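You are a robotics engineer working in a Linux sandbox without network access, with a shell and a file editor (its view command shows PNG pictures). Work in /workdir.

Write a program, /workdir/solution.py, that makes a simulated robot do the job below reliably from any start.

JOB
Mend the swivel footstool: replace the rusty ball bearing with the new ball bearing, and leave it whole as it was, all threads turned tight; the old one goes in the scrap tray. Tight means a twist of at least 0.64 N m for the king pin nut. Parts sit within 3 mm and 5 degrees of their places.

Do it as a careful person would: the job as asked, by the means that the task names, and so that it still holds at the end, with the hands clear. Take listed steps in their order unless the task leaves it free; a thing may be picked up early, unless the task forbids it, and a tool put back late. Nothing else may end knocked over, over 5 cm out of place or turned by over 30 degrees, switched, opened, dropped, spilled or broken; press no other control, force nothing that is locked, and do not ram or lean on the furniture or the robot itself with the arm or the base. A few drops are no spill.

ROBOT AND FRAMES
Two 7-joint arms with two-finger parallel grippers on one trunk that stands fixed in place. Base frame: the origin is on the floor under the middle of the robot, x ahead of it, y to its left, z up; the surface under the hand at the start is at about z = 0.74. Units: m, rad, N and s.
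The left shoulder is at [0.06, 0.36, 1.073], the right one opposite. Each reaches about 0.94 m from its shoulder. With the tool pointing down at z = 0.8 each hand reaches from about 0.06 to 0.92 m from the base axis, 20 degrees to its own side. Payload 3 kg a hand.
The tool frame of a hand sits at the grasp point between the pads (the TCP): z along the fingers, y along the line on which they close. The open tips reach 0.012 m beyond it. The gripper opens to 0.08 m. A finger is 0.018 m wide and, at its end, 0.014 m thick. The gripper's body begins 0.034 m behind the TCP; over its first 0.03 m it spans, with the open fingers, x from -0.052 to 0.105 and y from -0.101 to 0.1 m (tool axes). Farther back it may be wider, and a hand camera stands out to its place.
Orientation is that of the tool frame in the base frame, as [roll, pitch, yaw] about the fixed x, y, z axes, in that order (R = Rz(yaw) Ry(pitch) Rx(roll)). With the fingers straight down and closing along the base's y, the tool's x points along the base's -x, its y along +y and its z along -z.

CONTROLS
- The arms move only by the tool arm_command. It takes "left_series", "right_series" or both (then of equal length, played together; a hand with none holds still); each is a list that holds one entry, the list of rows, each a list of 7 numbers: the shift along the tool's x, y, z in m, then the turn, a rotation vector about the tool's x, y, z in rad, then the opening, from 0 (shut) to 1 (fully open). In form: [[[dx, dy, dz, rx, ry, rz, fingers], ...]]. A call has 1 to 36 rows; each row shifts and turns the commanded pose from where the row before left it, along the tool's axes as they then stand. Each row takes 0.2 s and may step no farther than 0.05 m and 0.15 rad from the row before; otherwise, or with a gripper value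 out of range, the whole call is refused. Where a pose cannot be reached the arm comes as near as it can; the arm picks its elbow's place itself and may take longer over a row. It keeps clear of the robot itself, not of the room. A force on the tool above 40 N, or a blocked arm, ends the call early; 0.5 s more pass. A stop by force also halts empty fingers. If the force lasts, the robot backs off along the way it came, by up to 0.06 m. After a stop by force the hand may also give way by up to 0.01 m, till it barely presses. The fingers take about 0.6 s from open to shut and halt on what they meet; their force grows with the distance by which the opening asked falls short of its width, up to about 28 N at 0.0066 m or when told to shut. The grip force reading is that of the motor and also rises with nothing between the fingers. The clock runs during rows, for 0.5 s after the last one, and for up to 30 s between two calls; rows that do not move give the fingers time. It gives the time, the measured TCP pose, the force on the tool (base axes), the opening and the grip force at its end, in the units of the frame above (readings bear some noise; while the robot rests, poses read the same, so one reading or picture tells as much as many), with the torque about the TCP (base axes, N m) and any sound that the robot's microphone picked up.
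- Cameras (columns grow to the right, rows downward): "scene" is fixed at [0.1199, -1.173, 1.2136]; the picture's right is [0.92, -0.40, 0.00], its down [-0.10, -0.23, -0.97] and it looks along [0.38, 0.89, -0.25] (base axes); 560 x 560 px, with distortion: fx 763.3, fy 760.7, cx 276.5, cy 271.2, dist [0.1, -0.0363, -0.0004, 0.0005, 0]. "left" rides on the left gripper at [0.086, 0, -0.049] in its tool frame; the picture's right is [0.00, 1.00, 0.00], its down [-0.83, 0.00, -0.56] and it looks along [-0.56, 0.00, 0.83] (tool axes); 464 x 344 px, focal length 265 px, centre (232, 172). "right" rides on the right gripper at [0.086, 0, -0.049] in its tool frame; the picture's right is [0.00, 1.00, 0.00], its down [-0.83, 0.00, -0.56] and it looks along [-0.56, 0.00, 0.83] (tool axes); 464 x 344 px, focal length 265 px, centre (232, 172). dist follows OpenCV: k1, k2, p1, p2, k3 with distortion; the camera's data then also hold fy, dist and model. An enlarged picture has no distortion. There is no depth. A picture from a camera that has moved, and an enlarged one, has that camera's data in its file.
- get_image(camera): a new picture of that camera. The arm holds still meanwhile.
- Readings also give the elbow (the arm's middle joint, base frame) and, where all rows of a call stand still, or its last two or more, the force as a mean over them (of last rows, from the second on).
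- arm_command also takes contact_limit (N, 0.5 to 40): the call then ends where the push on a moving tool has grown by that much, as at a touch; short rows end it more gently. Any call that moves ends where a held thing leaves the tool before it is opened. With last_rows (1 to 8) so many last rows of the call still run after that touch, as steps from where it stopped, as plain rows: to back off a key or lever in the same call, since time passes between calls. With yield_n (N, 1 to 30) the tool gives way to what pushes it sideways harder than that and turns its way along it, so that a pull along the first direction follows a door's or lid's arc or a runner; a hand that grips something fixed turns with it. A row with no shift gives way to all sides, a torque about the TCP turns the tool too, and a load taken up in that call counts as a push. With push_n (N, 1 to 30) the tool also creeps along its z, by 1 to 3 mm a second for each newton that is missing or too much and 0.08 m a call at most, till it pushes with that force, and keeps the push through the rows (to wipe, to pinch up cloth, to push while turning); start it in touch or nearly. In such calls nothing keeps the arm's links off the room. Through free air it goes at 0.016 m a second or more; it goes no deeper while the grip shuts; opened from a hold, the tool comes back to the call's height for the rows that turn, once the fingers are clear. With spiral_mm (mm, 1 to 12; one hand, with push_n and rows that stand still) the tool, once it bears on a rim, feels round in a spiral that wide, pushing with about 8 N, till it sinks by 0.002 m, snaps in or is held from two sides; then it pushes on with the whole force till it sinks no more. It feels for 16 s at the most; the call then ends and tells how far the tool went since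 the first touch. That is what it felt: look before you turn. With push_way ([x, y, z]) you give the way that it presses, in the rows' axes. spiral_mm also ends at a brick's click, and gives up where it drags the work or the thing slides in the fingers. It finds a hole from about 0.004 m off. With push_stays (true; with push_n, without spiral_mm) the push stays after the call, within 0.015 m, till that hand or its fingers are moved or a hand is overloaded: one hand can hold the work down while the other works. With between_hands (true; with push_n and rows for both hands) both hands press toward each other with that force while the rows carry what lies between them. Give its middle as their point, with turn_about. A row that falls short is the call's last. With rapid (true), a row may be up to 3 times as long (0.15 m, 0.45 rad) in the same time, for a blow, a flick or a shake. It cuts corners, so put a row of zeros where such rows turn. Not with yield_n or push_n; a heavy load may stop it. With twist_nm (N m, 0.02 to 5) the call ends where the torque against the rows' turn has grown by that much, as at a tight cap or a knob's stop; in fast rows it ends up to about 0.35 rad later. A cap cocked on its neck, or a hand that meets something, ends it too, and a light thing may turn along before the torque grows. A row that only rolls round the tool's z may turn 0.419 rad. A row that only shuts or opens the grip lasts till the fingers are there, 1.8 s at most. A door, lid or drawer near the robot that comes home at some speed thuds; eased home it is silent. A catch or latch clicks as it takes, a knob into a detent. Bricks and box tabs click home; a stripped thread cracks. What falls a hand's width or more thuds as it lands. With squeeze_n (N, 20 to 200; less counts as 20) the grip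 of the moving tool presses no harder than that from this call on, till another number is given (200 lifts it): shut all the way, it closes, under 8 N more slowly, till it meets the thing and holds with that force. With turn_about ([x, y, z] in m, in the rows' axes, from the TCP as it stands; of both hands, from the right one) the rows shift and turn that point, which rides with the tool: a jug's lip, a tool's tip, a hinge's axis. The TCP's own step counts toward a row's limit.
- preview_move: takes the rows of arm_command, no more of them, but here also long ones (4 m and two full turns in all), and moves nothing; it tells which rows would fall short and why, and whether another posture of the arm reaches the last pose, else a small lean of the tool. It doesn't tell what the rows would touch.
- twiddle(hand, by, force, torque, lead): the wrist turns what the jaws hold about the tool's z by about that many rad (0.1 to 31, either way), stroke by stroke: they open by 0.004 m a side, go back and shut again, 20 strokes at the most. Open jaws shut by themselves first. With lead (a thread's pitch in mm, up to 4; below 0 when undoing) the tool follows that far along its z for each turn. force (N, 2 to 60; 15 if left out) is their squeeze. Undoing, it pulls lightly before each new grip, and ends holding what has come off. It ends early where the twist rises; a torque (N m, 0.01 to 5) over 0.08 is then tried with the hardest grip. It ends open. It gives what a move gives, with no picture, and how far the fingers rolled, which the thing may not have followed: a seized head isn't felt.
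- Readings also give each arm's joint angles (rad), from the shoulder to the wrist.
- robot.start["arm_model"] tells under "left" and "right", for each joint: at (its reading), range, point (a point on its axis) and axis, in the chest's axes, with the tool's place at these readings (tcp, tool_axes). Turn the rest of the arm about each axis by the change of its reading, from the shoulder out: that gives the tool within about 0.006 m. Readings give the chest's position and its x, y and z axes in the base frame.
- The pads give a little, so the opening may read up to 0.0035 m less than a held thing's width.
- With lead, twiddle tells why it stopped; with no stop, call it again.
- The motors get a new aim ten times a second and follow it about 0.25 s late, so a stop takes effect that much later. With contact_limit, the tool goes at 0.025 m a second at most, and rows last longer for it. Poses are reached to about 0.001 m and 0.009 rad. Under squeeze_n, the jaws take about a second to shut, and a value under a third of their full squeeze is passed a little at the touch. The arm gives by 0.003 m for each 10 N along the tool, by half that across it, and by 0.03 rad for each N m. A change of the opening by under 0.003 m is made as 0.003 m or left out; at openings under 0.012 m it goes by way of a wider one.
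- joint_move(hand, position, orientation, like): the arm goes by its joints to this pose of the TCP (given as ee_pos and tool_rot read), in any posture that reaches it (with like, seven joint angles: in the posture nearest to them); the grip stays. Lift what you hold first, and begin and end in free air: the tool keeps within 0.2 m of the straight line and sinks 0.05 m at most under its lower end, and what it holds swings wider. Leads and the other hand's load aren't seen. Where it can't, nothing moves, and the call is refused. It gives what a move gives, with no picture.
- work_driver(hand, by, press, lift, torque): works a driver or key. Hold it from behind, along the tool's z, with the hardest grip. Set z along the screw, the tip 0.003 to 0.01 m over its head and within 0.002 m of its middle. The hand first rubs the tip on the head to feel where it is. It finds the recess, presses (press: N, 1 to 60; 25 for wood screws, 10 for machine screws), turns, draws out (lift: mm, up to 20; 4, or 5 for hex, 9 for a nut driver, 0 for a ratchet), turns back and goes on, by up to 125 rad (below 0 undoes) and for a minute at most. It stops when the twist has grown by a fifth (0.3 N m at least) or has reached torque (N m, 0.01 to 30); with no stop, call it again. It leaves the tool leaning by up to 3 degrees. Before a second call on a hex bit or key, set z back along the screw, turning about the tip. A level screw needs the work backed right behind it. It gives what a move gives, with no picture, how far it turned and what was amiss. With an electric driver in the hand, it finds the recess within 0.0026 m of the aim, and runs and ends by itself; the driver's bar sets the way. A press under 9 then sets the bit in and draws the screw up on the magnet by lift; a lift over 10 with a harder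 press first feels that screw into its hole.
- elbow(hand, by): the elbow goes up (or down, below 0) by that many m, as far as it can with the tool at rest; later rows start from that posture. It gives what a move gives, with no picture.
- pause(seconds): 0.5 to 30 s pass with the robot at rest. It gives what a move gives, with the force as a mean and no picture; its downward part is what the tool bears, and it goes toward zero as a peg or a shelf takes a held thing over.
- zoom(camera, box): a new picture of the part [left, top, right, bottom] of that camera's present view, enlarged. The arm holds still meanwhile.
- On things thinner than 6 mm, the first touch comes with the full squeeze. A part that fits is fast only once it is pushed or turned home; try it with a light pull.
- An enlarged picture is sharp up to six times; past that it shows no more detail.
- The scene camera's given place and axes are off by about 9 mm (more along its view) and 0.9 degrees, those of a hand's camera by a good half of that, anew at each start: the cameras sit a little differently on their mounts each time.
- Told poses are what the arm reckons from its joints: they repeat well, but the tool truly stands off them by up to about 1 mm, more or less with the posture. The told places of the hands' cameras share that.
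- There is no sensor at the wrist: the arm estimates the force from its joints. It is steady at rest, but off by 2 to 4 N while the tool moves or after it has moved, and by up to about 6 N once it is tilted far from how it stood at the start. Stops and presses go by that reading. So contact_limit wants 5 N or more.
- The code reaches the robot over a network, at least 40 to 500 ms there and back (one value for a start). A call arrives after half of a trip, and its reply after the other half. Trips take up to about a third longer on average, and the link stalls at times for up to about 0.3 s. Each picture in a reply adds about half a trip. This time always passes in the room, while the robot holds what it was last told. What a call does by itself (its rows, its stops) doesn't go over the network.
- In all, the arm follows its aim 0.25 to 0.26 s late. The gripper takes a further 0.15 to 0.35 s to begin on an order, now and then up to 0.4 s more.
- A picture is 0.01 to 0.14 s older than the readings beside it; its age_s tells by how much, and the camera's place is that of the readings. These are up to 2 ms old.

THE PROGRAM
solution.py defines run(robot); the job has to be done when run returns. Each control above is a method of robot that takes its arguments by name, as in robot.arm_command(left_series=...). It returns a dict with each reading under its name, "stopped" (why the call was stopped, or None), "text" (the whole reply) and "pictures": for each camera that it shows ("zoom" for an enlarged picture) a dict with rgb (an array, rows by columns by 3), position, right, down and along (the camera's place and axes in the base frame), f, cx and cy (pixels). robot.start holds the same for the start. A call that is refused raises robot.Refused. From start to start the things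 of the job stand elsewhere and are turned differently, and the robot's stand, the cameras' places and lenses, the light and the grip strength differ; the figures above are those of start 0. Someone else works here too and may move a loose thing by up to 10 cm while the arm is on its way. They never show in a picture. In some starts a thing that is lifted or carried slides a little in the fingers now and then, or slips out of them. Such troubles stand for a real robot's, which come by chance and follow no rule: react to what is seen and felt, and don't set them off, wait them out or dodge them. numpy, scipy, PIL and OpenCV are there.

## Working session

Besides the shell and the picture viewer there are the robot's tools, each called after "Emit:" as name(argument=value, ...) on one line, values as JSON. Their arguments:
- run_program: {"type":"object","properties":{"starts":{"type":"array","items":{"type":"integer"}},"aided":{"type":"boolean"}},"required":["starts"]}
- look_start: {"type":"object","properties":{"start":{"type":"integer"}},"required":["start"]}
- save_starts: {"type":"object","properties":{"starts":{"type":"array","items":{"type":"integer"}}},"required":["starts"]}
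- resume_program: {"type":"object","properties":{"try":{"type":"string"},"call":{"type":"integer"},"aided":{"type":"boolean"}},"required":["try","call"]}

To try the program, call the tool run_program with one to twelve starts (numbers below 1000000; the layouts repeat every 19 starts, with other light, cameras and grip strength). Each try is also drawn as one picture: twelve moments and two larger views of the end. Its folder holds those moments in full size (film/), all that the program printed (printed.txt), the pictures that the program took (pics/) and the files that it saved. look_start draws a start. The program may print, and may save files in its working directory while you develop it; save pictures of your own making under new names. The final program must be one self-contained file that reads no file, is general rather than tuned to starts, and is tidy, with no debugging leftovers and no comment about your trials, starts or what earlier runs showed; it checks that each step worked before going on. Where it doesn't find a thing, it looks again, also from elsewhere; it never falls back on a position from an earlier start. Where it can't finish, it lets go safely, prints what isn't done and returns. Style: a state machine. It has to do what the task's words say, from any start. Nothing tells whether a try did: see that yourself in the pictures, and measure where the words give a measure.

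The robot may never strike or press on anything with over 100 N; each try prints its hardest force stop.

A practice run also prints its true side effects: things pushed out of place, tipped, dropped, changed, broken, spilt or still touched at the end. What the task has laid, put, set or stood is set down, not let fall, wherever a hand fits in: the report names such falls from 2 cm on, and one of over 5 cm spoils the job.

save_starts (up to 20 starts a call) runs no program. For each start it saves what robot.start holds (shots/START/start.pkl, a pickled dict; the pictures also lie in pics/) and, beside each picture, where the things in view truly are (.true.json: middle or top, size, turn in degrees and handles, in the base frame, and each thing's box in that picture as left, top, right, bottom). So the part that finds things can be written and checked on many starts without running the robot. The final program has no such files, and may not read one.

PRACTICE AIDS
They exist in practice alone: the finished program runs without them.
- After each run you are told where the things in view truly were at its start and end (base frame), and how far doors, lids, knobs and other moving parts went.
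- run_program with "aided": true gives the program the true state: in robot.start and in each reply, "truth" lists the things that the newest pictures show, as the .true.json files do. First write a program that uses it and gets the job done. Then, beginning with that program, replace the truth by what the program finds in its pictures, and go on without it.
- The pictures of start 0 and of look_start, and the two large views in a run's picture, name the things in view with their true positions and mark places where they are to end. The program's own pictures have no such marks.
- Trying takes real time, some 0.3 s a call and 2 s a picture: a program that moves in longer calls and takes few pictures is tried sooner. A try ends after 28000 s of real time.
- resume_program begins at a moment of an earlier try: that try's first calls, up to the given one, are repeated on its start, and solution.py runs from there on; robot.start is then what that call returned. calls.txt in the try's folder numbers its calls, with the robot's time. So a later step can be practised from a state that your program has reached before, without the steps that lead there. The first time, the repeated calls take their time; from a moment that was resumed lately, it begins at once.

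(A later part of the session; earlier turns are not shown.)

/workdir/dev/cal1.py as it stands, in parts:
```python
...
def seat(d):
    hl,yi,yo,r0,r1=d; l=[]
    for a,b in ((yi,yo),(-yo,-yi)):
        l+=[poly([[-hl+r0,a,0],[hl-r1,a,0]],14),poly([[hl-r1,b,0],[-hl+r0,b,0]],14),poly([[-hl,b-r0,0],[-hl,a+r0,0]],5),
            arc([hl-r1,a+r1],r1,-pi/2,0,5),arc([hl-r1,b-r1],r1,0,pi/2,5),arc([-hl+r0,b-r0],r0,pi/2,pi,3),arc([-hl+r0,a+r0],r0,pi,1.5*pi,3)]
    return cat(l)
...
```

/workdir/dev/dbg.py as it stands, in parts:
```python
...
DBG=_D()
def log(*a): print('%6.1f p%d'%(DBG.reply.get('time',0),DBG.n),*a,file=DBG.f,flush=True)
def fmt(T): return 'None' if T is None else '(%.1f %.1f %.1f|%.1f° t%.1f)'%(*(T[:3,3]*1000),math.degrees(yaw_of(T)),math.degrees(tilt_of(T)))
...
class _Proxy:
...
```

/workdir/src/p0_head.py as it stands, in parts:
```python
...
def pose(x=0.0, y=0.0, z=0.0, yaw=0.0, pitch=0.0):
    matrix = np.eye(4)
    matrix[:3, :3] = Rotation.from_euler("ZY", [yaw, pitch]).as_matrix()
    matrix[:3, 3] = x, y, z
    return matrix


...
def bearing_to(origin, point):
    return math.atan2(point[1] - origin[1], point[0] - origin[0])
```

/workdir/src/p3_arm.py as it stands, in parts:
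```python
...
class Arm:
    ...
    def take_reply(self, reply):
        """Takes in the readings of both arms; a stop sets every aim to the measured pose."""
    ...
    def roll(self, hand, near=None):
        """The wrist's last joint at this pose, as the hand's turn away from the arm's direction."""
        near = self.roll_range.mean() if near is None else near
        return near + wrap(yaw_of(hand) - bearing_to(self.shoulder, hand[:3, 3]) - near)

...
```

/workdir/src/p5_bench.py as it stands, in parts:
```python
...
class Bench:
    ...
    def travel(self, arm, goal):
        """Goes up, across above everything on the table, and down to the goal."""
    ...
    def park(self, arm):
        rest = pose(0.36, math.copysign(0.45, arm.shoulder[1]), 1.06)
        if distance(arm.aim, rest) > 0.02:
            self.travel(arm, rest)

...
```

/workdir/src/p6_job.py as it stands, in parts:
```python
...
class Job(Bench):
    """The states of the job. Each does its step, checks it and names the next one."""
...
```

```bash
cd /workdir && echo 36; awk '$1+0>150 && $1+0<270' runs/032_start36/log.txt | grep -vE 'STATE|tint' | cut -c1-200 | head -40; echo 37;  awk '$1+0>215 && $1+0<260' runs/032_start37/log.txt | grep -vE 'STATE|tint' | cut -c1-200; echo; grep -h 'closed on spanner' runs/032*/log.txt | awk '{print $7}' | tr '\n' ' '; echo; for s in runs/032*; do echo $s $(grep -h -B0 'lowered True' $s/log.txt | awk '{print $5}' | tr '\n' ' '); done
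```

```text
36
 153.4 p35 sight left nut (717.1 365.9 883.8|51.7° t0.1) q1.00 off [ 0.   0.6 -0.9] TRUE(719 366 880 -68.0° tilt 0)
 153.4 p35 calibrated left [  0.78  -0.16 -10.4    1.63  -2.81  -4.33] (717.1 365.2 884.7|51.7° t0.1) [0.84, 0.99, 0.97, 0.96, 0.94, 1.0, 0.97]
 160.5 p36 sight left cross (716.0 364.9 876.0|-42.5° t0.2) q0.90 off [-1.1 -0.3  0.4] TRUE(718 366 871 -42.0° tilt 0)
 166.2 p37 sight left spanner (581.7 -70.0 747.9|-102.4° t0.0) q0.92 off [2.2 3.6 1.5] TRUE(602 21 745 -102.0° tilt 1)
 172.8 p37 lowered True -2.5
 176.0 p37 closed on spanner 0.0183 31.5 (-65.8 -2.0 -5.4|179.7° t0.1) [-0.6 -0.2 -0.7]
 178.5 p37 strokes [(14, -39, 45), (14, 21, 45)]
 186.5 p38 grip spanner (-66.2 -2.5 -4.8|179.5° t1.2) q0.96 slide [-0.6 -0.7  2. ] -1.2° w 0.0182 TRUE(755 451 914 -114.0° tilt 2)
 186.5 p39 sight left nut (717.1 365.3 884.4|51.8° t0.1) q0.94 off [-0.   0.1 -0.3] TRUE(719 366 880 -68.0° tilt 0)
 186.5 p39 strokes [(14, -39, 45), (14, 21, 45)]
 189.3 p40 grip spanner (-66.3 -2.5 -4.8|179.4° t1.6) q0.96 slide [-0.1 -0.1  0.4] -0.3° w 0.0182 TRUE(757 476 896 -113.0° tilt 1)
 199.1 p40 weave 12.3 [ 0.4  0.3 -1.7]
 201.6 p40 jaw in -0.4 [ 0.6  0.1 -1.5]
 201.6 p41 grip spanner (-65.2 -2.9 4.2|-180.0° t8.6) q0.97 slide [ 0.9  0.3 -2.8] 10.2° w 0.0182 TRUE(753 451 875 -113.0° tilt 9)
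 201.6 p42 sight left nut (717.2 365.5 884.5|-8.1° t0.2) q1.00 off [0.1 0.2 0.2] TRUE(719 366 880 -68.0° tilt 0)
 201.6 p42 jaw offset [0.72 0.35 9.03] turn 0.5
 207.5 p42 SETBACK the jaw did not go onto the nut
 207.5 p42 strokes [(14, -39, 45), (14, 21, 45)]
 208.8 p43 grip spanner (-65.1 -2.9 4.3|179.9° t8.5) q0.98 slide [ 1.   0.2 -2.5] 10.0° w 0.0182 TRUE(752 452 904 -113.0° tilt 9)
 208.8 p44 sight left nut (717.2 365.3 884.5|-8.2° t0.1) q0.96 off [ 0.1 -0.1 -0.1] TRUE(719 366 880 -68.0° tilt 0)
 208.8 p44 strokes [(14, -39, 45), (14, 21, 45)]
 212.0 p45 grip spanner (-65.0 -3.0 4.5|-179.8° t8.5) q0.99 slide [0.  0.3 0.2] 0.1° w 0.0182 TRUE(758 475 897 -114.0° tilt 1)
 227.0 p45 weave 11.6 [ 1.2 -0.7 -2.5]
 229.4 p45 jaw in 0.2 [ 2.5  1.3 -2.4]
 229.4 p46 grip spanner (-64.7 -3.3 6.2|-179.9° t10.4) q0.94 slide [ 0.1 -0.5 -0.5] 1.9° w 0.0182 TRUE(755 452 881 -113.0° tilt 1)
 229.4 p47 sight left nut (717.2 365.3 884.8|51.7° t0.0) q0.94 off [-0.1 -0.   0.4] TRUE(719 366 880 -68.0° tilt 0)
 229.4 p47 jaw offset [ 0.59 -0.73  1.86] turn -0.1
 239.4 p47 steady True (664.2 306.9 890.0|47.9° t52.1) (663.1 306.4 891.0|47.9° t52.0) 0.6928052333180149
 242.3 p47 press [-1.7  0.  20.6] [-3.28 -3.26 32.  ] (665.9 309.3 887.9|47.9° t53.1) (665.3 308.1 872.8|47.9° t52.1)
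 244.2 p47 press [-2.2 -1.5 28. ] [-3.28 -3.26 32.  ] (667.2 310.6 887.7|47.8° t53.6) (666.0 308.9 866.1|47.9° t52.1)
 245.8 p47 press [-7.6 -6.9 31.9] [-3.28 -3.26 32.  ] (667.9 310.0 887.4|47.9° t53.6) (666.5 309.4 863.8|47.9° t52.1)
 265.9 p47 twists [0.   0.39 1.3  1.21 1.31 1.23 0.96 0.96 0.59 0.42 0.24 0.16 0.2  0.17 0.14] to 45.0° right [-2.9 -2.9 32.4] widths [0.  0.3 0.5 0.8 0.8 0.7 0.5 0.3 0.3 0.1 0.1 0.1 0.1 0.1]
 267.2 p47 eased 0.0183 [-0.1  0.1 -0.5] [ 0.08  0.01 -0.04]
 267.2 p48 grip spanner (-64.1 -3.1 6.2|-179.8° t10.5) q0.93 slide [ 0.7 -0.2 -0.6] 2.0° w 0.0183 TRUE(684 455 882 -69.0° tilt 1)
 267.2 p49 sight left nut (715.5 367.9 884.8|33.8° t0.2) q0.99 off [-1.7  2.6 -0.1] TRUE(717 369 880 -26.0° tilt 1)
 267.2 p49 jaw offset [ 0.86 -1.03  2.55] turn 2.0
37
 217.6 p44 sight right spanner (413.7 -40.0 744.2|-137.6° t0.7) q0.89 off [ 0.6  0.  -2.2] TRUE(480 23 745 -137.0° tilt 1)
 229.5 p45 sight left spanner (414.9 -36.9 743.5|-138.0° t0.7) q0.83 off [ 1.2  3.1 -0.7] TRUE(480 23 745 -137.0° tilt 1)
 237.7 p45 SETBACK the fingers came down on top of the spanner
 247.6 p46 sight left cross (797.5 235.6 876.6|38.3° t0.2) q0.86 off [-0.2 -0.4  0.2] TRUE(798 235 871 38.0° tilt 0)
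 252.8 p47 sight left spanner (413.1 -39.8 744.5|-137.5° t0.1) q0.79 off [-1.9 -2.9  1. ] TRUE(480 23 745 -137.0° tilt 1)
 258.3 p47 lowered True 1.3

44.6 45.5 45.1 34.2 34.4 34.4 33.6 36.7 37.1 26.1 26.2 26.4 26.4 35.9 35.5 36.2 36.4 33.3 32.5 32.9 32.8 32.8 32.7 32.8 45.2 45.2 44.9 45.5 23.5 23.7 24.5 23.5 24.3 23.6 24.1 23.8 23.9 23.9 23.9 24.3 24.0 34.0 39.3 39.0 38.8 39.3 31.5 25.7 26.1 25.7 25.9 
runs/032_start20 -1.3 -2.1 -1.0 -2.0 -2.7 -1.7 -0.9 0.6
runs/032_start21 -1.1 -1.4 -1.7 -0.2 -0.2 -2.0 -2.2 -1.7 -0.9 -2.3
runs/032_start22 -2.2 -1.6 -2.1 -2.6 -1.8 -1.1 1.3
runs/032_start23 -0.7 0.0 -0.2 0.4 -1.7 -2.3 -1.5 -1.0 -2.5 0.3
runs/032_start24 -1.0 -1.5 -1.6 -0.7 -1.8 -2.1 -1.8 -1.0 -3.2 -1.5
runs/032_start25 -0.3 -2.6 -2.5 -2.2 -2.4 -2.2 -2.0 -1.4 -0.6
runs/032_start26 -0.9 -1.9 -0.4 -1.8 -1.4 -1.9 -1.1 -1.4 -1.7 -0.6 -1.1 -1.1
runs/032_start27 -0.7 -2.4 -0.3 -1.2 -0.2 -2.1 -0.7 -1.1 -2.5 1.1 -0.8 -1.7
runs/032_start29 -2.5 -2.7 -2.7 -2.3 -2.5
runs/032_start34 -0.7 -1.1 -0.7 -1.6 -2.2 -1.7 -0.5 -3.0 -0.8
runs/032_start36 -2.5
runs/032_start37 -0.4 1.3 -1.9 -0.6 -2.2 -2.4 -2.1 -1.0 -3.1 -1.0
```

```bash
cd /workdir && grep -B3 -A3 'passed its limit' runs/032_start{21,29,34}/log.txt | cut -d: -f2- | sed -e 's/runs.032_start..\/log.txt-//' | cut -c1-120,210-300; awk '$2+0>135 && $2+0<150' runs/032_start29/calls.txt | tr '\n' ';'
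```

```text
1265.4 p136 tint ring 0.06 -0.11
1265.4 p136 STATE stack_pin call 690 real 2360 rss 128
1270.2 p137 sight left cross (400.7 275.7 749.0|-59.4° t0.2) q0.97 off [0.  0.1 0. ] TRUE(399 275 744 -59.0° tilt 0)
1275.7 p137 left STOP stopped in row 15 (left hand): the force on the tool passed its limit at 40 N (the readings are fr8 -0.7  1. ]
1275.7 p137 lowered True -1.7
1278.8 p137 left STOP stopped in row 3 (left hand): the force on the tool passed its limit at 40 N (the readings are fro8 -0.7  1.4]
1278.8 p137 closed on cross 0.0515 34.1 (0.4 0.2 -4.4|-45.0° t0.1) [-2.8 -0.7  1.4]
1287.3 p138 grip cross (2.1 0.6 -3.9|-44.9° t0.3) q0.87 slide [1.7 0.3 0.5] 0.1° w 0.0515 TRUE(782 160 940 -50.0° tilt 0
1287.3 p139 sight left king pin (783.7 161.1 884.8|-1.5° t0.0) q0.79 off [0.3 0.  0. ] TRUE(781 161 812 -19.0° tilt 0)
--
 132.2 p36 sight left cross (638.3 353.7 876.2|-128.8° t0.2) q0.88 off [-0.6  0.6  0.3] TRUE(640 352 871 -129.0° tilt 0)
 136.8 p37 sight left spanner (536.2 -67.0 748.1|-117.3° t0.2) q0.93 off [ 4.  -2.4  1.7] TRUE(579 14 745 -117.0° tilt 1
 142.4 p37 lowered False -2.7
 143.6 p37 left STOP stopped in row 1 (left hand): the force on the tool passed its limit at 40 N (the readings are from6 1.7]
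 143.6 p37 closed on spanner 0.0182 34.0 (-65.6 -0.2 -4.7|180.0° t0.3) [0.6 0.6 1.7]
 145.9 p37 STATE loosen_nut call 99 real 260 rss 128
 145.9 p37 strokes [(14, -37, 45), (14, 23, 45)]
--
 586.0 p68 calibrated right [-3.99  2.07  7.06 -7.78  5.99 -8.02] (461.7 -131.9 750.1|-50.8° t0.0) [1.0, 1.0, 1.0, 1.0, 
 590.6 p69 sight right rusty bearing (461.5 -131.4 751.0|24.2° t0.2) q1.00 off [-0.2  0.5  0.9] TRUE(462 -132 745 -177.0
 590.6 p69 tint rusty bearing 0.50 -0.35
 595.9 p69 right STOP stopped in row 16 (right hand): the force on the tool passed its limit at 40 N (the readings are f5  0.4 -0.1]
 595.9 p69 lowered True -2.5
 599.2 p69 closed on rusty bearing 0.0489 33.7 (0.1 -0.2 -2.4|-0.0° t0.2) [-0.6  0.7  0. ]
 the held thing left the tool; the commanded pose is now the measured one (551.2 -122.8 934.4|12.4° t0.1) [1.1 0.9 0.2]
--
 636.3 p66 left STOP it has come off its thread and is still held (794.9 284.2 899.3|107.3° t0.4) [-1.2 -2.2  0.4]
 636.3 p66 twiddle -16.0 (794.9 284.2 899.3|107.3° t0.4) 0.0165 18.3 it has come off its thread and is still held -14.66
 645.2 p67 grip nut (-0.2 0.4 -1.3|-29.9° t0.5) q1.00 slide [-0.2  0.1  3.7] -0.4° w 0.0162 TRUE(429 410 787 -22.0° tilt
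 649.9 p67 left STOP stopped in row 8 (left hand): the force on the tool passed its limit at 40 N (the readings are from0.5 -0.8]
 649.9 p67 set down nut True 2.9 (430.0 410.3 748.2|-22.3° t0.0)
 654.9 p68 sight left nut (429.3 411.1 748.3|-22.4° t0.2) q0.97 off [-0.5  0.2  0.1] TRUE(430 411 744 -23.0° tilt 0)
 654.9 p68 STATE strip_pin call 270 real 1264 rss 128
93 135.5 s arm_command;94 136.8 s arm_command;95 137.0 s zoom;96 138.5 s arm_command;97 142.4 s arm_command;98 143.6 s arm_command;99 145.9 s arm_command;100 148.1 s arm_command;
```

```bash
cd /workdir && cp -r src /tmp/src_032 && cat build.sh && cat > dev/x_elbow.py <<'E'

def run(robot):
    robot=_Proxy(robot)
    job=Job(robot); a=job.left
    def aside():
        r=DBG.reply; e=np.array(r['left_elbow']); w=a.pose[:3,3]+0.207*a.pose[:3,2]
        b=bearing_to(a.shoulder,w); d=e-a.shoulder
        return 'aside %.3f elbow %s joints %s'%(-d[0]*math.sin(b)+d[1]*math.cos(b),e,np.array(r['left_joint angles']))
    def mv(x,y,z,yaw,pitch=0):
        try: job.travel(a,pose(x,y,z,radians(yaw),radians(pitch)))
        except Setback as e: log('SETBACK',e)
        log('at',fmt(a.pose),'roll %.0f'%math.degrees(a.roll(a.pose)),aside())
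    def up(by):
        r=robot.elbow(hand='left',by=by); a.take_reply(r); log('ELBOW',by,fmt(a.pose),aside(),r['text'][:200].replace('\n',' '))
    job.seat.on_stool=True
    job.park(job.right)
    mv(0.58,0.17,0.97,0)
    mv(0.37,0.02,0.80,-138)
    mv(0.58,0.17,0.97,0)
    mv(0.52,-0.01,0.80,63)
    mv(0.58,0.17,0.97,0)
    up(0.3)
    mv(0.37,0.02,0.80,-220)
    mv(0.58,0.17,0.97,0)
    up(0.3)
    mv(0.42,0.1,0.80,70)
    up(0.3)
    mv(0.42,0.1,0.80,-30)
    mv(0.45,0.3,1.0,0)
    up(0.3)
    mv(0.36,0.45,1.06,0)
    mv(0.72,0.25,0.97,100)
    mv(0.72,0.25,0.97,110)
    mv(0.72,0.25,0.97,120)
    mv(0.72,0.25,0.97,125)
    mv(0.72,0.25,0.97,0)
    up(0.3)
    mv(0.80,0.25,0.97,100)
    mv(0.80,0.25,0.97,110)
    mv(0.80,0.25,0.97,116)
    mv(0.80,0.25,0.97,122)
    mv(0.80,0.25,0.97,0)
    up(0.3)
E
./build.sh dev/x_elbow.py
```

```text
#!/bin/bash
# ./build.sh [extra]  -> development build; ./build.sh final -> clean build
cd /workdir
if [ "$1" = final ]; then cat src/p[0-9]*.py | grep -v '#dbg$' > solution.py
else cat src/p[0-9]*.py dev/dbg.py $1 > solution.py; fi
python3 -m py_compile solution.py
```

Emit:
run_program(starts=[26], aided=true)

```text
start 26: the program ran to its end; ended at 107 s after 44 calls; force stops 1, the hardest at 43 N; side effects: none; picture: runs/033_start26/film.png
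truly, at the start (base frame, m): footstool base middle [0.585, 0.172, 0.812], turned -20.0 degrees; new ball bearing middle [0.69, -0.076, 0.745], turned -119.0 degrees; bearing ring middle [0.585, 0.172, 0.862], turned -20.0 degrees; seat cross middle [0.585, 0.172, 0.871], turned -20.0 degrees; round wooden seat middle [0.585, 0.172, 0.886], turned -20.0 degrees; swivel scrap top [0.692, -0.274, 0.744], turned -99.0 degrees; spanner middle [0.578, -0.211, 0.745], turned -86.0 degrees; scrap tray middle [0.692, -0.274, 0.752], turned -99.0 degrees
truly, at the end (base frame, m): footstool base middle [0.585, 0.172, 0.812], turned -20.0 degrees; new ball bearing middle [0.69, -0.076, 0.745], turned -119.0 degrees; bearing ring middle [0.586, 0.173, 0.862], turned -19.0 degrees; seat cross middle [0.586, 0.173, 0.871], turned -19.0 degrees; round wooden seat middle [0.585, 0.172, 0.886], turned -19.0 degrees; swivel scrap top [0.692, -0.274, 0.744], turned -99.0 degrees; spanner middle [0.578, -0.211, 0.745], turned -86.0 degrees
```

```bash
cd /workdir && cut -c1-330 runs/033*/log.txt
```

```text
   5.0 p0 at (579.3 169.8 969.7|-0.0° t0.1) roll 20 aside 0.006 elbow [0.18 0.32 1.37] joints [ 0.21  0.14  0.14  2.17 -0.03  0.83  0.37]
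  11.9 p0 at (369.7 19.6 799.7|-138.0° t0.1) roll -90 aside 0.036 elbow [0.2  0.25 1.35] joints [ 0.51  0.33  0.28  2.51 -0.28  0.33 -1.38]
  20.1 p0 at (580.4 170.2 969.5|-0.3° t0.2) roll 20 aside 0.008 elbow [0.18 0.32 1.37] joints [ 0.15  0.15  0.2   2.17 -0.04  0.83  0.38]
  24.9 p0 at (519.2 -10.1 800.2|63.0° t0.0) roll 102 aside 0.026 elbow [0.26 0.23 1.3 ] joints [ 0.51  0.56  0.16  2.05 -0.17  0.53  1.89]
  29.6 p0 at (581.3 170.5 969.4|-0.1° t0.2) roll 20 aside 0.008 elbow [0.18 0.32 1.37] joints [ 0.18  0.15  0.17  2.16 -0.03  0.83  0.37]
  30.9 p0 ELBOW 0.3 (581.2 170.1 969.4|0.0° t0.2) aside 0.008 elbow [0.18 0.32 1.37] joints [ 0.18  0.15  0.17  2.16 -0.03  0.83  0.37] time: 30.9 left_ee_pos: [0.5812, 0.1701, 0.9694] left_tool_rot: [-3.138, -0.002, -3.141] left_contact_force: [-0.7, 0.9, -1.4] left_ft_torque: [0.01, -0.32, -0.03] left_gripper_width: 0.08 left_
  39.7 p0 at (369.5 20.6 799.8|140.1° t0.1) roll -172 aside 0.037 elbow [0.21 0.26 1.35] joints [ 0.49  0.33  0.29  2.51 -0.29  0.33 -2.79]
  48.5 p0 at (579.5 169.3 970.5|-0.2° t0.1) roll 20 aside 0.010 elbow [0.18 0.33 1.37] joints [ 0.13  0.14  0.23  2.17 -0.04  0.83  0.38]
  49.8 p0 ELBOW 0.3 (579.5 169.3 970.5|-0.3° t0.1) aside 0.010 elbow [0.18 0.33 1.37] joints [ 0.13  0.14  0.23  2.17 -0.04  0.83  0.38] time: 49.8 left_ee_pos: [0.5795, 0.1693, 0.9705] left_tool_rot: [-3.142, 0.002, 3.136] left_contact_force: [0.9, 0.4, -1.1] left_ft_torque: [0.02, -0.18, -0.04] left_gripper_width: 0.08 left_gr
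  54.7 p0 at (420.0 99.4 800.2|70.0° t0.1) roll 106 aside 0.027 elbow [0.21 0.28 1.35] joints [ 0.36  0.3   0.23  2.56 -0.23  0.29  2.01]
  56.0 p0 ELBOW 0.3 (420.1 99.6 800.1|70.0° t0.1) aside 0.027 elbow [0.21 0.28 1.35] joints [ 0.36  0.3   0.23  2.56 -0.23  0.29  2.01] time: 56.0 left_ee_pos: [0.4201, 0.0996, 0.8001] left_tool_rot: [3.142, -0.002, -1.92] left_contact_force: [-2.0, 0.6, -0.5] left_ft_torque: [0.05, -0.29, -0.06] left_gripper_width: 0.08 left_gr
  63.6 p0 left STOP stopped in row 4 (left hand): the force on the tool passed its limit at 43 N (the readings are from after the stop); the commanded pose is now the mea (422.7 97.4 867.6|-28.7° t3.2) [-2.7  0.6  5.5]
  63.6 p0 SETBACK the left arm was stopped: stopped in row 4 (left hand): the force on the tool passed its limit at 43 N (the readings are from after the stop); the commanded pose is now the measured one
  63.6 p0 at (422.7 97.4 867.6|-28.7° t3.2) roll 7 aside 0.006 elbow [0.15 0.3  1.38] joints [ 0.51  0.09  0.11  2.58 -0.15  0.45  0.26]
  69.0 p0 at (450.3 300.2 1000.0|-0.0° t0.1) roll 9 aside 0.010 elbow [0.03 0.38 1.4 ] joints [ 0.23 -0.37 -0.08  2.65 -0.04  0.85  0.18]
  70.3 p0 ELBOW 0.3 (450.3 300.2 1000.0|-0.0° t0.1) aside 0.010 elbow [0.03 0.38 1.4 ] joints [ 0.23 -0.37 -0.08  2.65 -0.04  0.85  0.18] time: 70.3 left_ee_pos: [0.4503, 0.3002, 1.0] left_tool_rot: [-3.142, -0.002, -3.142] left_contact_force: [-2.1, -0.1, -0.1] left_ft_torque: [0.13, -0.22, -0.24] left_gripper_width: 0.08 left_
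  75.4 p0 at (360.8 450.2 1059.2|-0.0° t0.2) roll -17 aside 0.074 elbow [-0.1   0.39  1.35] joints [ 0.03 -0.78 -0.29  2.77 -0.23  1.15 -0.09]
  80.8 p0 at (720.0 249.8 969.7|100.2° t0.2) roll 110 aside -0.002 elbow [0.27 0.32 1.32] joints [ 0.18  0.46 -0.02  1.69  0.01  0.98  1.91]
  82.3 p0 at (719.9 249.6 970.6|110.0° t0.2) roll 119 aside -0.005 elbow [0.27 0.32 1.32] joints [ 0.2   0.46 -0.04  1.69  0.03  1.    2.07]
  83.9 p0 at (719.9 250.3 969.6|120.1° t0.3) roll 130 aside -0.060 elbow [0.26 0.27 1.31] joints [ 0.62  0.53 -0.54  1.68  0.31  1.03  2.08]
  85.2 p0 at (720.1 250.1 970.2|124.9° t0.4) roll 134 aside -0.088 elbow [0.26 0.24 1.3 ] joints [ 0.8   0.6  -0.77  1.68  0.47  1.05  2.07]
  89.6 p0 at (720.0 250.3 969.8|-0.1° t0.1) roll 9 aside -0.043 elbow [0.26 0.28 1.31] joints [ 0.51  0.5  -0.4   1.69  0.22  1.    0.03]
  90.9 p0 ELBOW 0.3 (719.9 250.3 969.8|0.1° t0.1) aside -0.043 elbow [0.26 0.28 1.31] joints [ 0.51  0.5  -0.4   1.69  0.22  1.    0.03] time: 90.9 left_ee_pos: [0.7199, 0.2503, 0.9698] left_tool_rot: [3.139, 0.0, -3.14] left_contact_force: [-0.8, 0.4, 0.3] left_ft_torque: [0.1, -0.28, -0.17] left_gripper_width: 0.08 left_grip_f
  96.1 p0 at (799.9 249.8 969.6|100.1° t0.2) roll 109 aside -0.063 elbow [0.32 0.26 1.23] joints [ 0.54  0.83 -0.6   1.21  0.46  1.23  1.69]
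  97.6 p0 at (800.5 250.5 969.9|109.7° t0.3) roll 118 aside -0.069 elbow [0.32 0.25 1.23] joints [ 0.57  0.85 -0.66  1.21  0.51  1.24  1.83]
  99.2 p0 at (799.5 250.6 970.3|116.0° t0.4) roll 124 aside -0.071 elbow [0.32 0.25 1.23] joints [ 0.58  0.85 -0.67  1.22  0.52  1.24  1.93]
 100.5 p0 at (800.1 249.9 969.7|122.1° t0.3) roll 131 aside -0.071 elbow [0.32 0.25 1.23] joints [ 0.58  0.86 -0.69  1.2   0.53  1.26  2.04]
 105.0 p0 at (800.0 249.5 970.2|0.1° t0.2) roll 9 aside -0.037 elbow [0.33 0.28 1.25] joints [ 0.39  0.77 -0.35  1.23  0.26  1.19  0.03]
 106.7 p0 ELBOW 0.3 (800.2 249.8 969.9|0.1° t0.4) aside -0.001 elbow [0.33 0.32 1.25] joints [ 0.16  0.74 -0.01  1.23  0.01  1.17  0.15] time: 106.7 left_ee_pos: [0.8002, 0.2498, 0.9699] left_tool_rot: [3.136, 0.003, -3.14] left_contact_force: [-1.4, 0.0, 0.1] left_ft_torque: [0.19, -0.39, -0.24] left_gripper_width: 0.08 left_gr
```

```bash
cd /workdir && ls && cat build.sh && wc -l src/*.py && cat src/p0_head.py src/p1_*.py
```

```text
__pycache__
build.sh
dev
last.sh
mont.py
pic.py
pics
resume.sh
runs
shots
solution.py
src
start0
#!/bin/bash
# ./build.sh [extra]  -> development build; ./build.sh final -> clean build
cd /workdir
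if [ "$1" = final ]; then cat src/p[0-9]*.py | grep -v '#dbg$' > solution.py
else cat src/p[0-9]*.py dev/dbg.py $1 > solution.py; fi
python3 -m py_compile solution.py
   78 src/p0_head.py
  128 src/p1_shapes.py
  202 src/p2_vision.py
  151 src/p3_arm.py
   56 src/p4_table.py
  397 src/p5_bench.py
  637 src/p6_job.py
 1649 total
"""Mend the swivel footstool: swap its rusty ball bearing for the new one.

The left hand does the work on the stool. The right hand steadies the stool
against the spanner and carries what lies out of the left hand's reach. Things
are found by matching their outlines in the pictures of the hand cameras.

Poses are 4x4 matrices. A thing's frame lies in the middle of its top face. A
hand's frame lies at its TCP, z toward the wrist and x away from its camera.
"""
import math
from collections import namedtuple
from itertools import takewhile
from math import pi, radians

import cv2
import numpy as np
from scipy.ndimage import gaussian_filter1d
from scipy.spatial.transform import Rotation


# ---------------------------------------------------------------- poses

def pose(x=0.0, y=0.0, z=0.0, yaw=0.0, pitch=0.0):
    matrix = np.eye(4)
    matrix[:3, :3] = Rotation.from_euler("ZY", [yaw, pitch]).as_matrix()
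    matrix[:3, 3] = x, y, z
    return matrix


def from_twist(twist):
    """The pose of a shift followed by a rotation vector."""
    matrix = np.eye(4)
    matrix[:3, :3] = Rotation.from_rotvec(twist[3:]).as_matrix()
    matrix[:3, 3] = twist[:3]
    return matrix


def to_twist(matrix):
    return np.r_[matrix[:3, 3], Rotation.from_matrix(matrix[:3, :3]).as_rotvec()]


def inverse(matrix):
    return np.linalg.inv(matrix)


def transform(matrix, points):
    return np.asarray(points, float) @ matrix[:3, :3].T + matrix[:3, 3]


def raised(matrix, height):
    return pose(z=height) @ matrix


def yaw_of(matrix):
    return math.atan2(matrix[1, 0] - matrix[0, 1], matrix[0, 0] + matrix[1, 1])


def tilt_of(matrix):
    return math.acos(np.clip(matrix[2, 2], -1.0, 1.0))


def level(matrix):
    return pose(*matrix[:3, 3], yaw_of(matrix))


def wrap(angle, period=2 * pi):
    return (angle + period / 2) % period - period / 2


def distance(a, b):
    """The horizontal distance between two poses."""
    return float(np.linalg.norm(a[:2, 3] - b[:2, 3]))


def bearing_to(origin, point):
    return math.atan2(point[1] - origin[1], point[0] - origin[0])


# ---------------------------------------------------------------- shapes

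Outline = namedtuple("Outline", "points tangents walls slack")
FINGER_SECTIONS = ([(-0.001, -0.013), (0.015, -0.013), (0.017, 0.012), (-0.001, 0.012)],
                   [(-0.001, 0.012), (0.017, 0.008), (0.045, 0.035), (0.0, 0.035)])


def line(start, end, count, z=0.0):
    start, end = np.array([*start, z]), np.array([*end, z])
    points = start + np.linspace(0.08, 0.92, count)[:, None] * (end - start)
    return points, np.tile((end - start) / np.linalg.norm(end - start), (count, 1)), np.zeros((count, 3))


def arc(radius, count, centre=(0, 0), degrees=(0, 360), z=0.0):
    angles = np.radians(np.interp(np.arange(count) + 0.5, [0, count], degrees))
    cos, sin, zero = np.cos(angles), np.sin(angles), np.zeros(count)
    points = np.stack([centre[0] + radius * cos, centre[1] + radius * sin, zero + z], 1)
    return points, np.stack([-sin, cos, zero], 1), np.zeros((count, 3))


def lower_edge(curve, depth):
    """The foot of the wall under a curve that runs anticlockwise round a thing."""
    points, tangents, _ = curve
    return points - [0, 0, depth], tangents, np.cross(tangents, [0, 0, 1])


def moved(curves, matrix):
    turn = matrix[:3, :3].T
    return [(transform(matrix, points), tangents @ turn, walls @ turn) for points, tangents, walls in curves]


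def repeated(curves, times):
    return [curve for k in range(times) for curve in moved(curves, pose(yaw=2 * pi * k / times))]


def outline(curves, slack=0.3):
    """Joins curves drawn in millimetres; slack is how far the true edges may stray from them."""
    points, tangents, walls = (np.vstack(column) for column in zip(*curves))
    return Outline(points / 1000, tangents, walls, slack / 1000)


def slot(y):
    return [line((-33, y - 14), (27.7, y - 14), 14), line((-33, y + 14), (27.7, y + 14), 14),
            line((-40, y - 7), (-40, y + 7), 5),
            arc(7, 3, (-33, y + 7), (90, 180)), arc(7, 3, (-33, y - 7), (180, 270)),
            arc(12.3, 5, (27.7, y + 1.7), (0, 90)), arc(12.3, 5, (27.7, y - 1.7), (270, 360))]


SLOTS = outline(slot(29) + slot(-29))
SEAT = outline(slot(29) + slot(-29) + [arc(115, 110, z=-2)], slack=2.0)
NUT_FLAT = line((8.63, -5), (8.63, 5), 8)
NUT = outline(repeated([NUT_FLAT, lower_edge(NUT_FLAT, 8.15)], 6) + [arc(5.33, 24)], slack=0.2)
PIN = outline([arc(4, 28), lower_edge(arc(5, 28), 2.2), lower_edge(arc(5, 28), 8)], slack=0.2)
FEET = outline(repeated([line((70, -13), (140, -13), 10), line((140, -13), (140, 13), 4),
                         line((140, 13), (70, 13), 10)], 4), slack=1.5)
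JAW_TURN = radians(16)
JAW_CURVES = moved([line((-5, 8.9), (13.7, 8.9), 14), line((-5, -8.9), (13.7, -8.9), 14),
                    line((-9.3, 1.5), (-5, 8.9), 5), line((-9.3, -1.5), (-5, -8.9), 5),
                    arc(19.3, 14, (-1.85, 0), (50, 125)), arc(19.3, 14, (-1.85, 0), (205, 310))], pose(yaw=JAW_TURN))
JAW = outline(JAW_CURVES, slack=0.4)
SHANK = [line((x0, side * w0 - 2.3), (x1, side * w1 - 2.3), count, z=-2) for side in (-1, 1)
         for x0, w0, x1, w1, count in ((-165, 7.6, -100, 8.2, 16), (-100, 8.2, -45, 9.2, 14), (-45, 9.2, -22, 11.8, 5))]
SPANNER = outline(JAW_CURVES + SHANK + [arc(14, 22, (-185, -2.3), z=4), arc(9.8, 16, (-185, -2.3), z=4)], slack=1.0)
TRAY_SIDES = [line((-60, -50), (60, -50), 16), line((60, -50), (60, 50), 14)]
TRAY = outline(repeated(TRAY_SIDES + [lower_edge(side, 25) for side in TRAY_SIDES]
                        + [line((-57, -47), (57, -47), 16), line((57, -47), (57, 47), 14)], 2), slack=1.0)


def disc(radius, bore, thickness):
    rim = arc(radius, 56)
    return outline([rim, lower_edge(rim, thickness), arc(bore, 28)])


BEARING = disc(25, 6.5, 7.5)
RING = disc(28, 6.5, 9)
CROSS_EDGES = [line((12, -12), (90, -12), 16), line((90, -12), (90, 12), 5), line((90, 12), (12, 12), 16)]
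CROSS = outline(repeated(CROSS_EDGES + [lower_edge(edge, 8) for edge in CROSS_EDGES] + [arc(4.5, 12, (75, 0))], 4)
                + [arc(6.6, 16)], slack=0.4)


def carried(shape, matrix):
    """An outline as it lies in another frame."""
    return Outline(*moved([shape[:3]], matrix)[0], shape.slack)


def surroundings(shape, place, margin):
    """Points that frame an outline, with a margin all round."""
    points = transform(place, shape.points)
    return np.vstack([points + [dx, dy, 0] for dx in (-margin, margin) for dy in (-margin, margin)])


class Thing:
    """A thing of the job: its shape, how it is held, and where it is thought to be.

    height:    of its top face over the table it lies on
    cell:      the grid on which its outline is matched from close by
    period:    the turn after which it looks the same, 0 if it is round
    footprint: discs (x, radius) that cover it and the open fingers round it
    grips:     poses of the hand in its frame; width is what the fingers then span
    standoff:  how far over a grip the hand must be to see all of it
    seated:    the height of its top face over the king pin's top, on the stool
    """

    def __init__(self, name, shape, height, cell, period, footprint, grips=(), width=0.0, standoff=0.06,
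                 seated=None, detail=None):
        self.name, self.shape, self.height, self.cell, self.period = name, shape, height, cell, period
        self.footprint, self.grips, self.width, self.standoff = footprint, grips, width, standoff
        self.seated, self.detail = seated, detail or shape
        self.place = self.last_seen = self.home = None
        self.on_stool = False

    def turns(self, cell, span=None):
        """Turns close enough together for matching on this grid, over the span or all round."""
        if not self.period:
            return [0.0]
        points, tangents = self.shape.points - self.shape.points.mean(0), self.shape.tangents
        step = 1.6 * cell / np.abs((points * tangents).sum(1)).max()
        if span is None:
            return list(np.arange(0, self.period, step))
        count = math.ceil(span / step)
        return list(np.arange(-count, count + 1) * step)

    def alike(self, place):
        """The poses in which the thing lies just as it does in this one."""
        step = {0: pi / 12, pi / 3: pi / 3}.get(self.period, 2 * pi)
        return [place @ pose(yaw=k * step) for k in range(round(2 * pi / step))]
```

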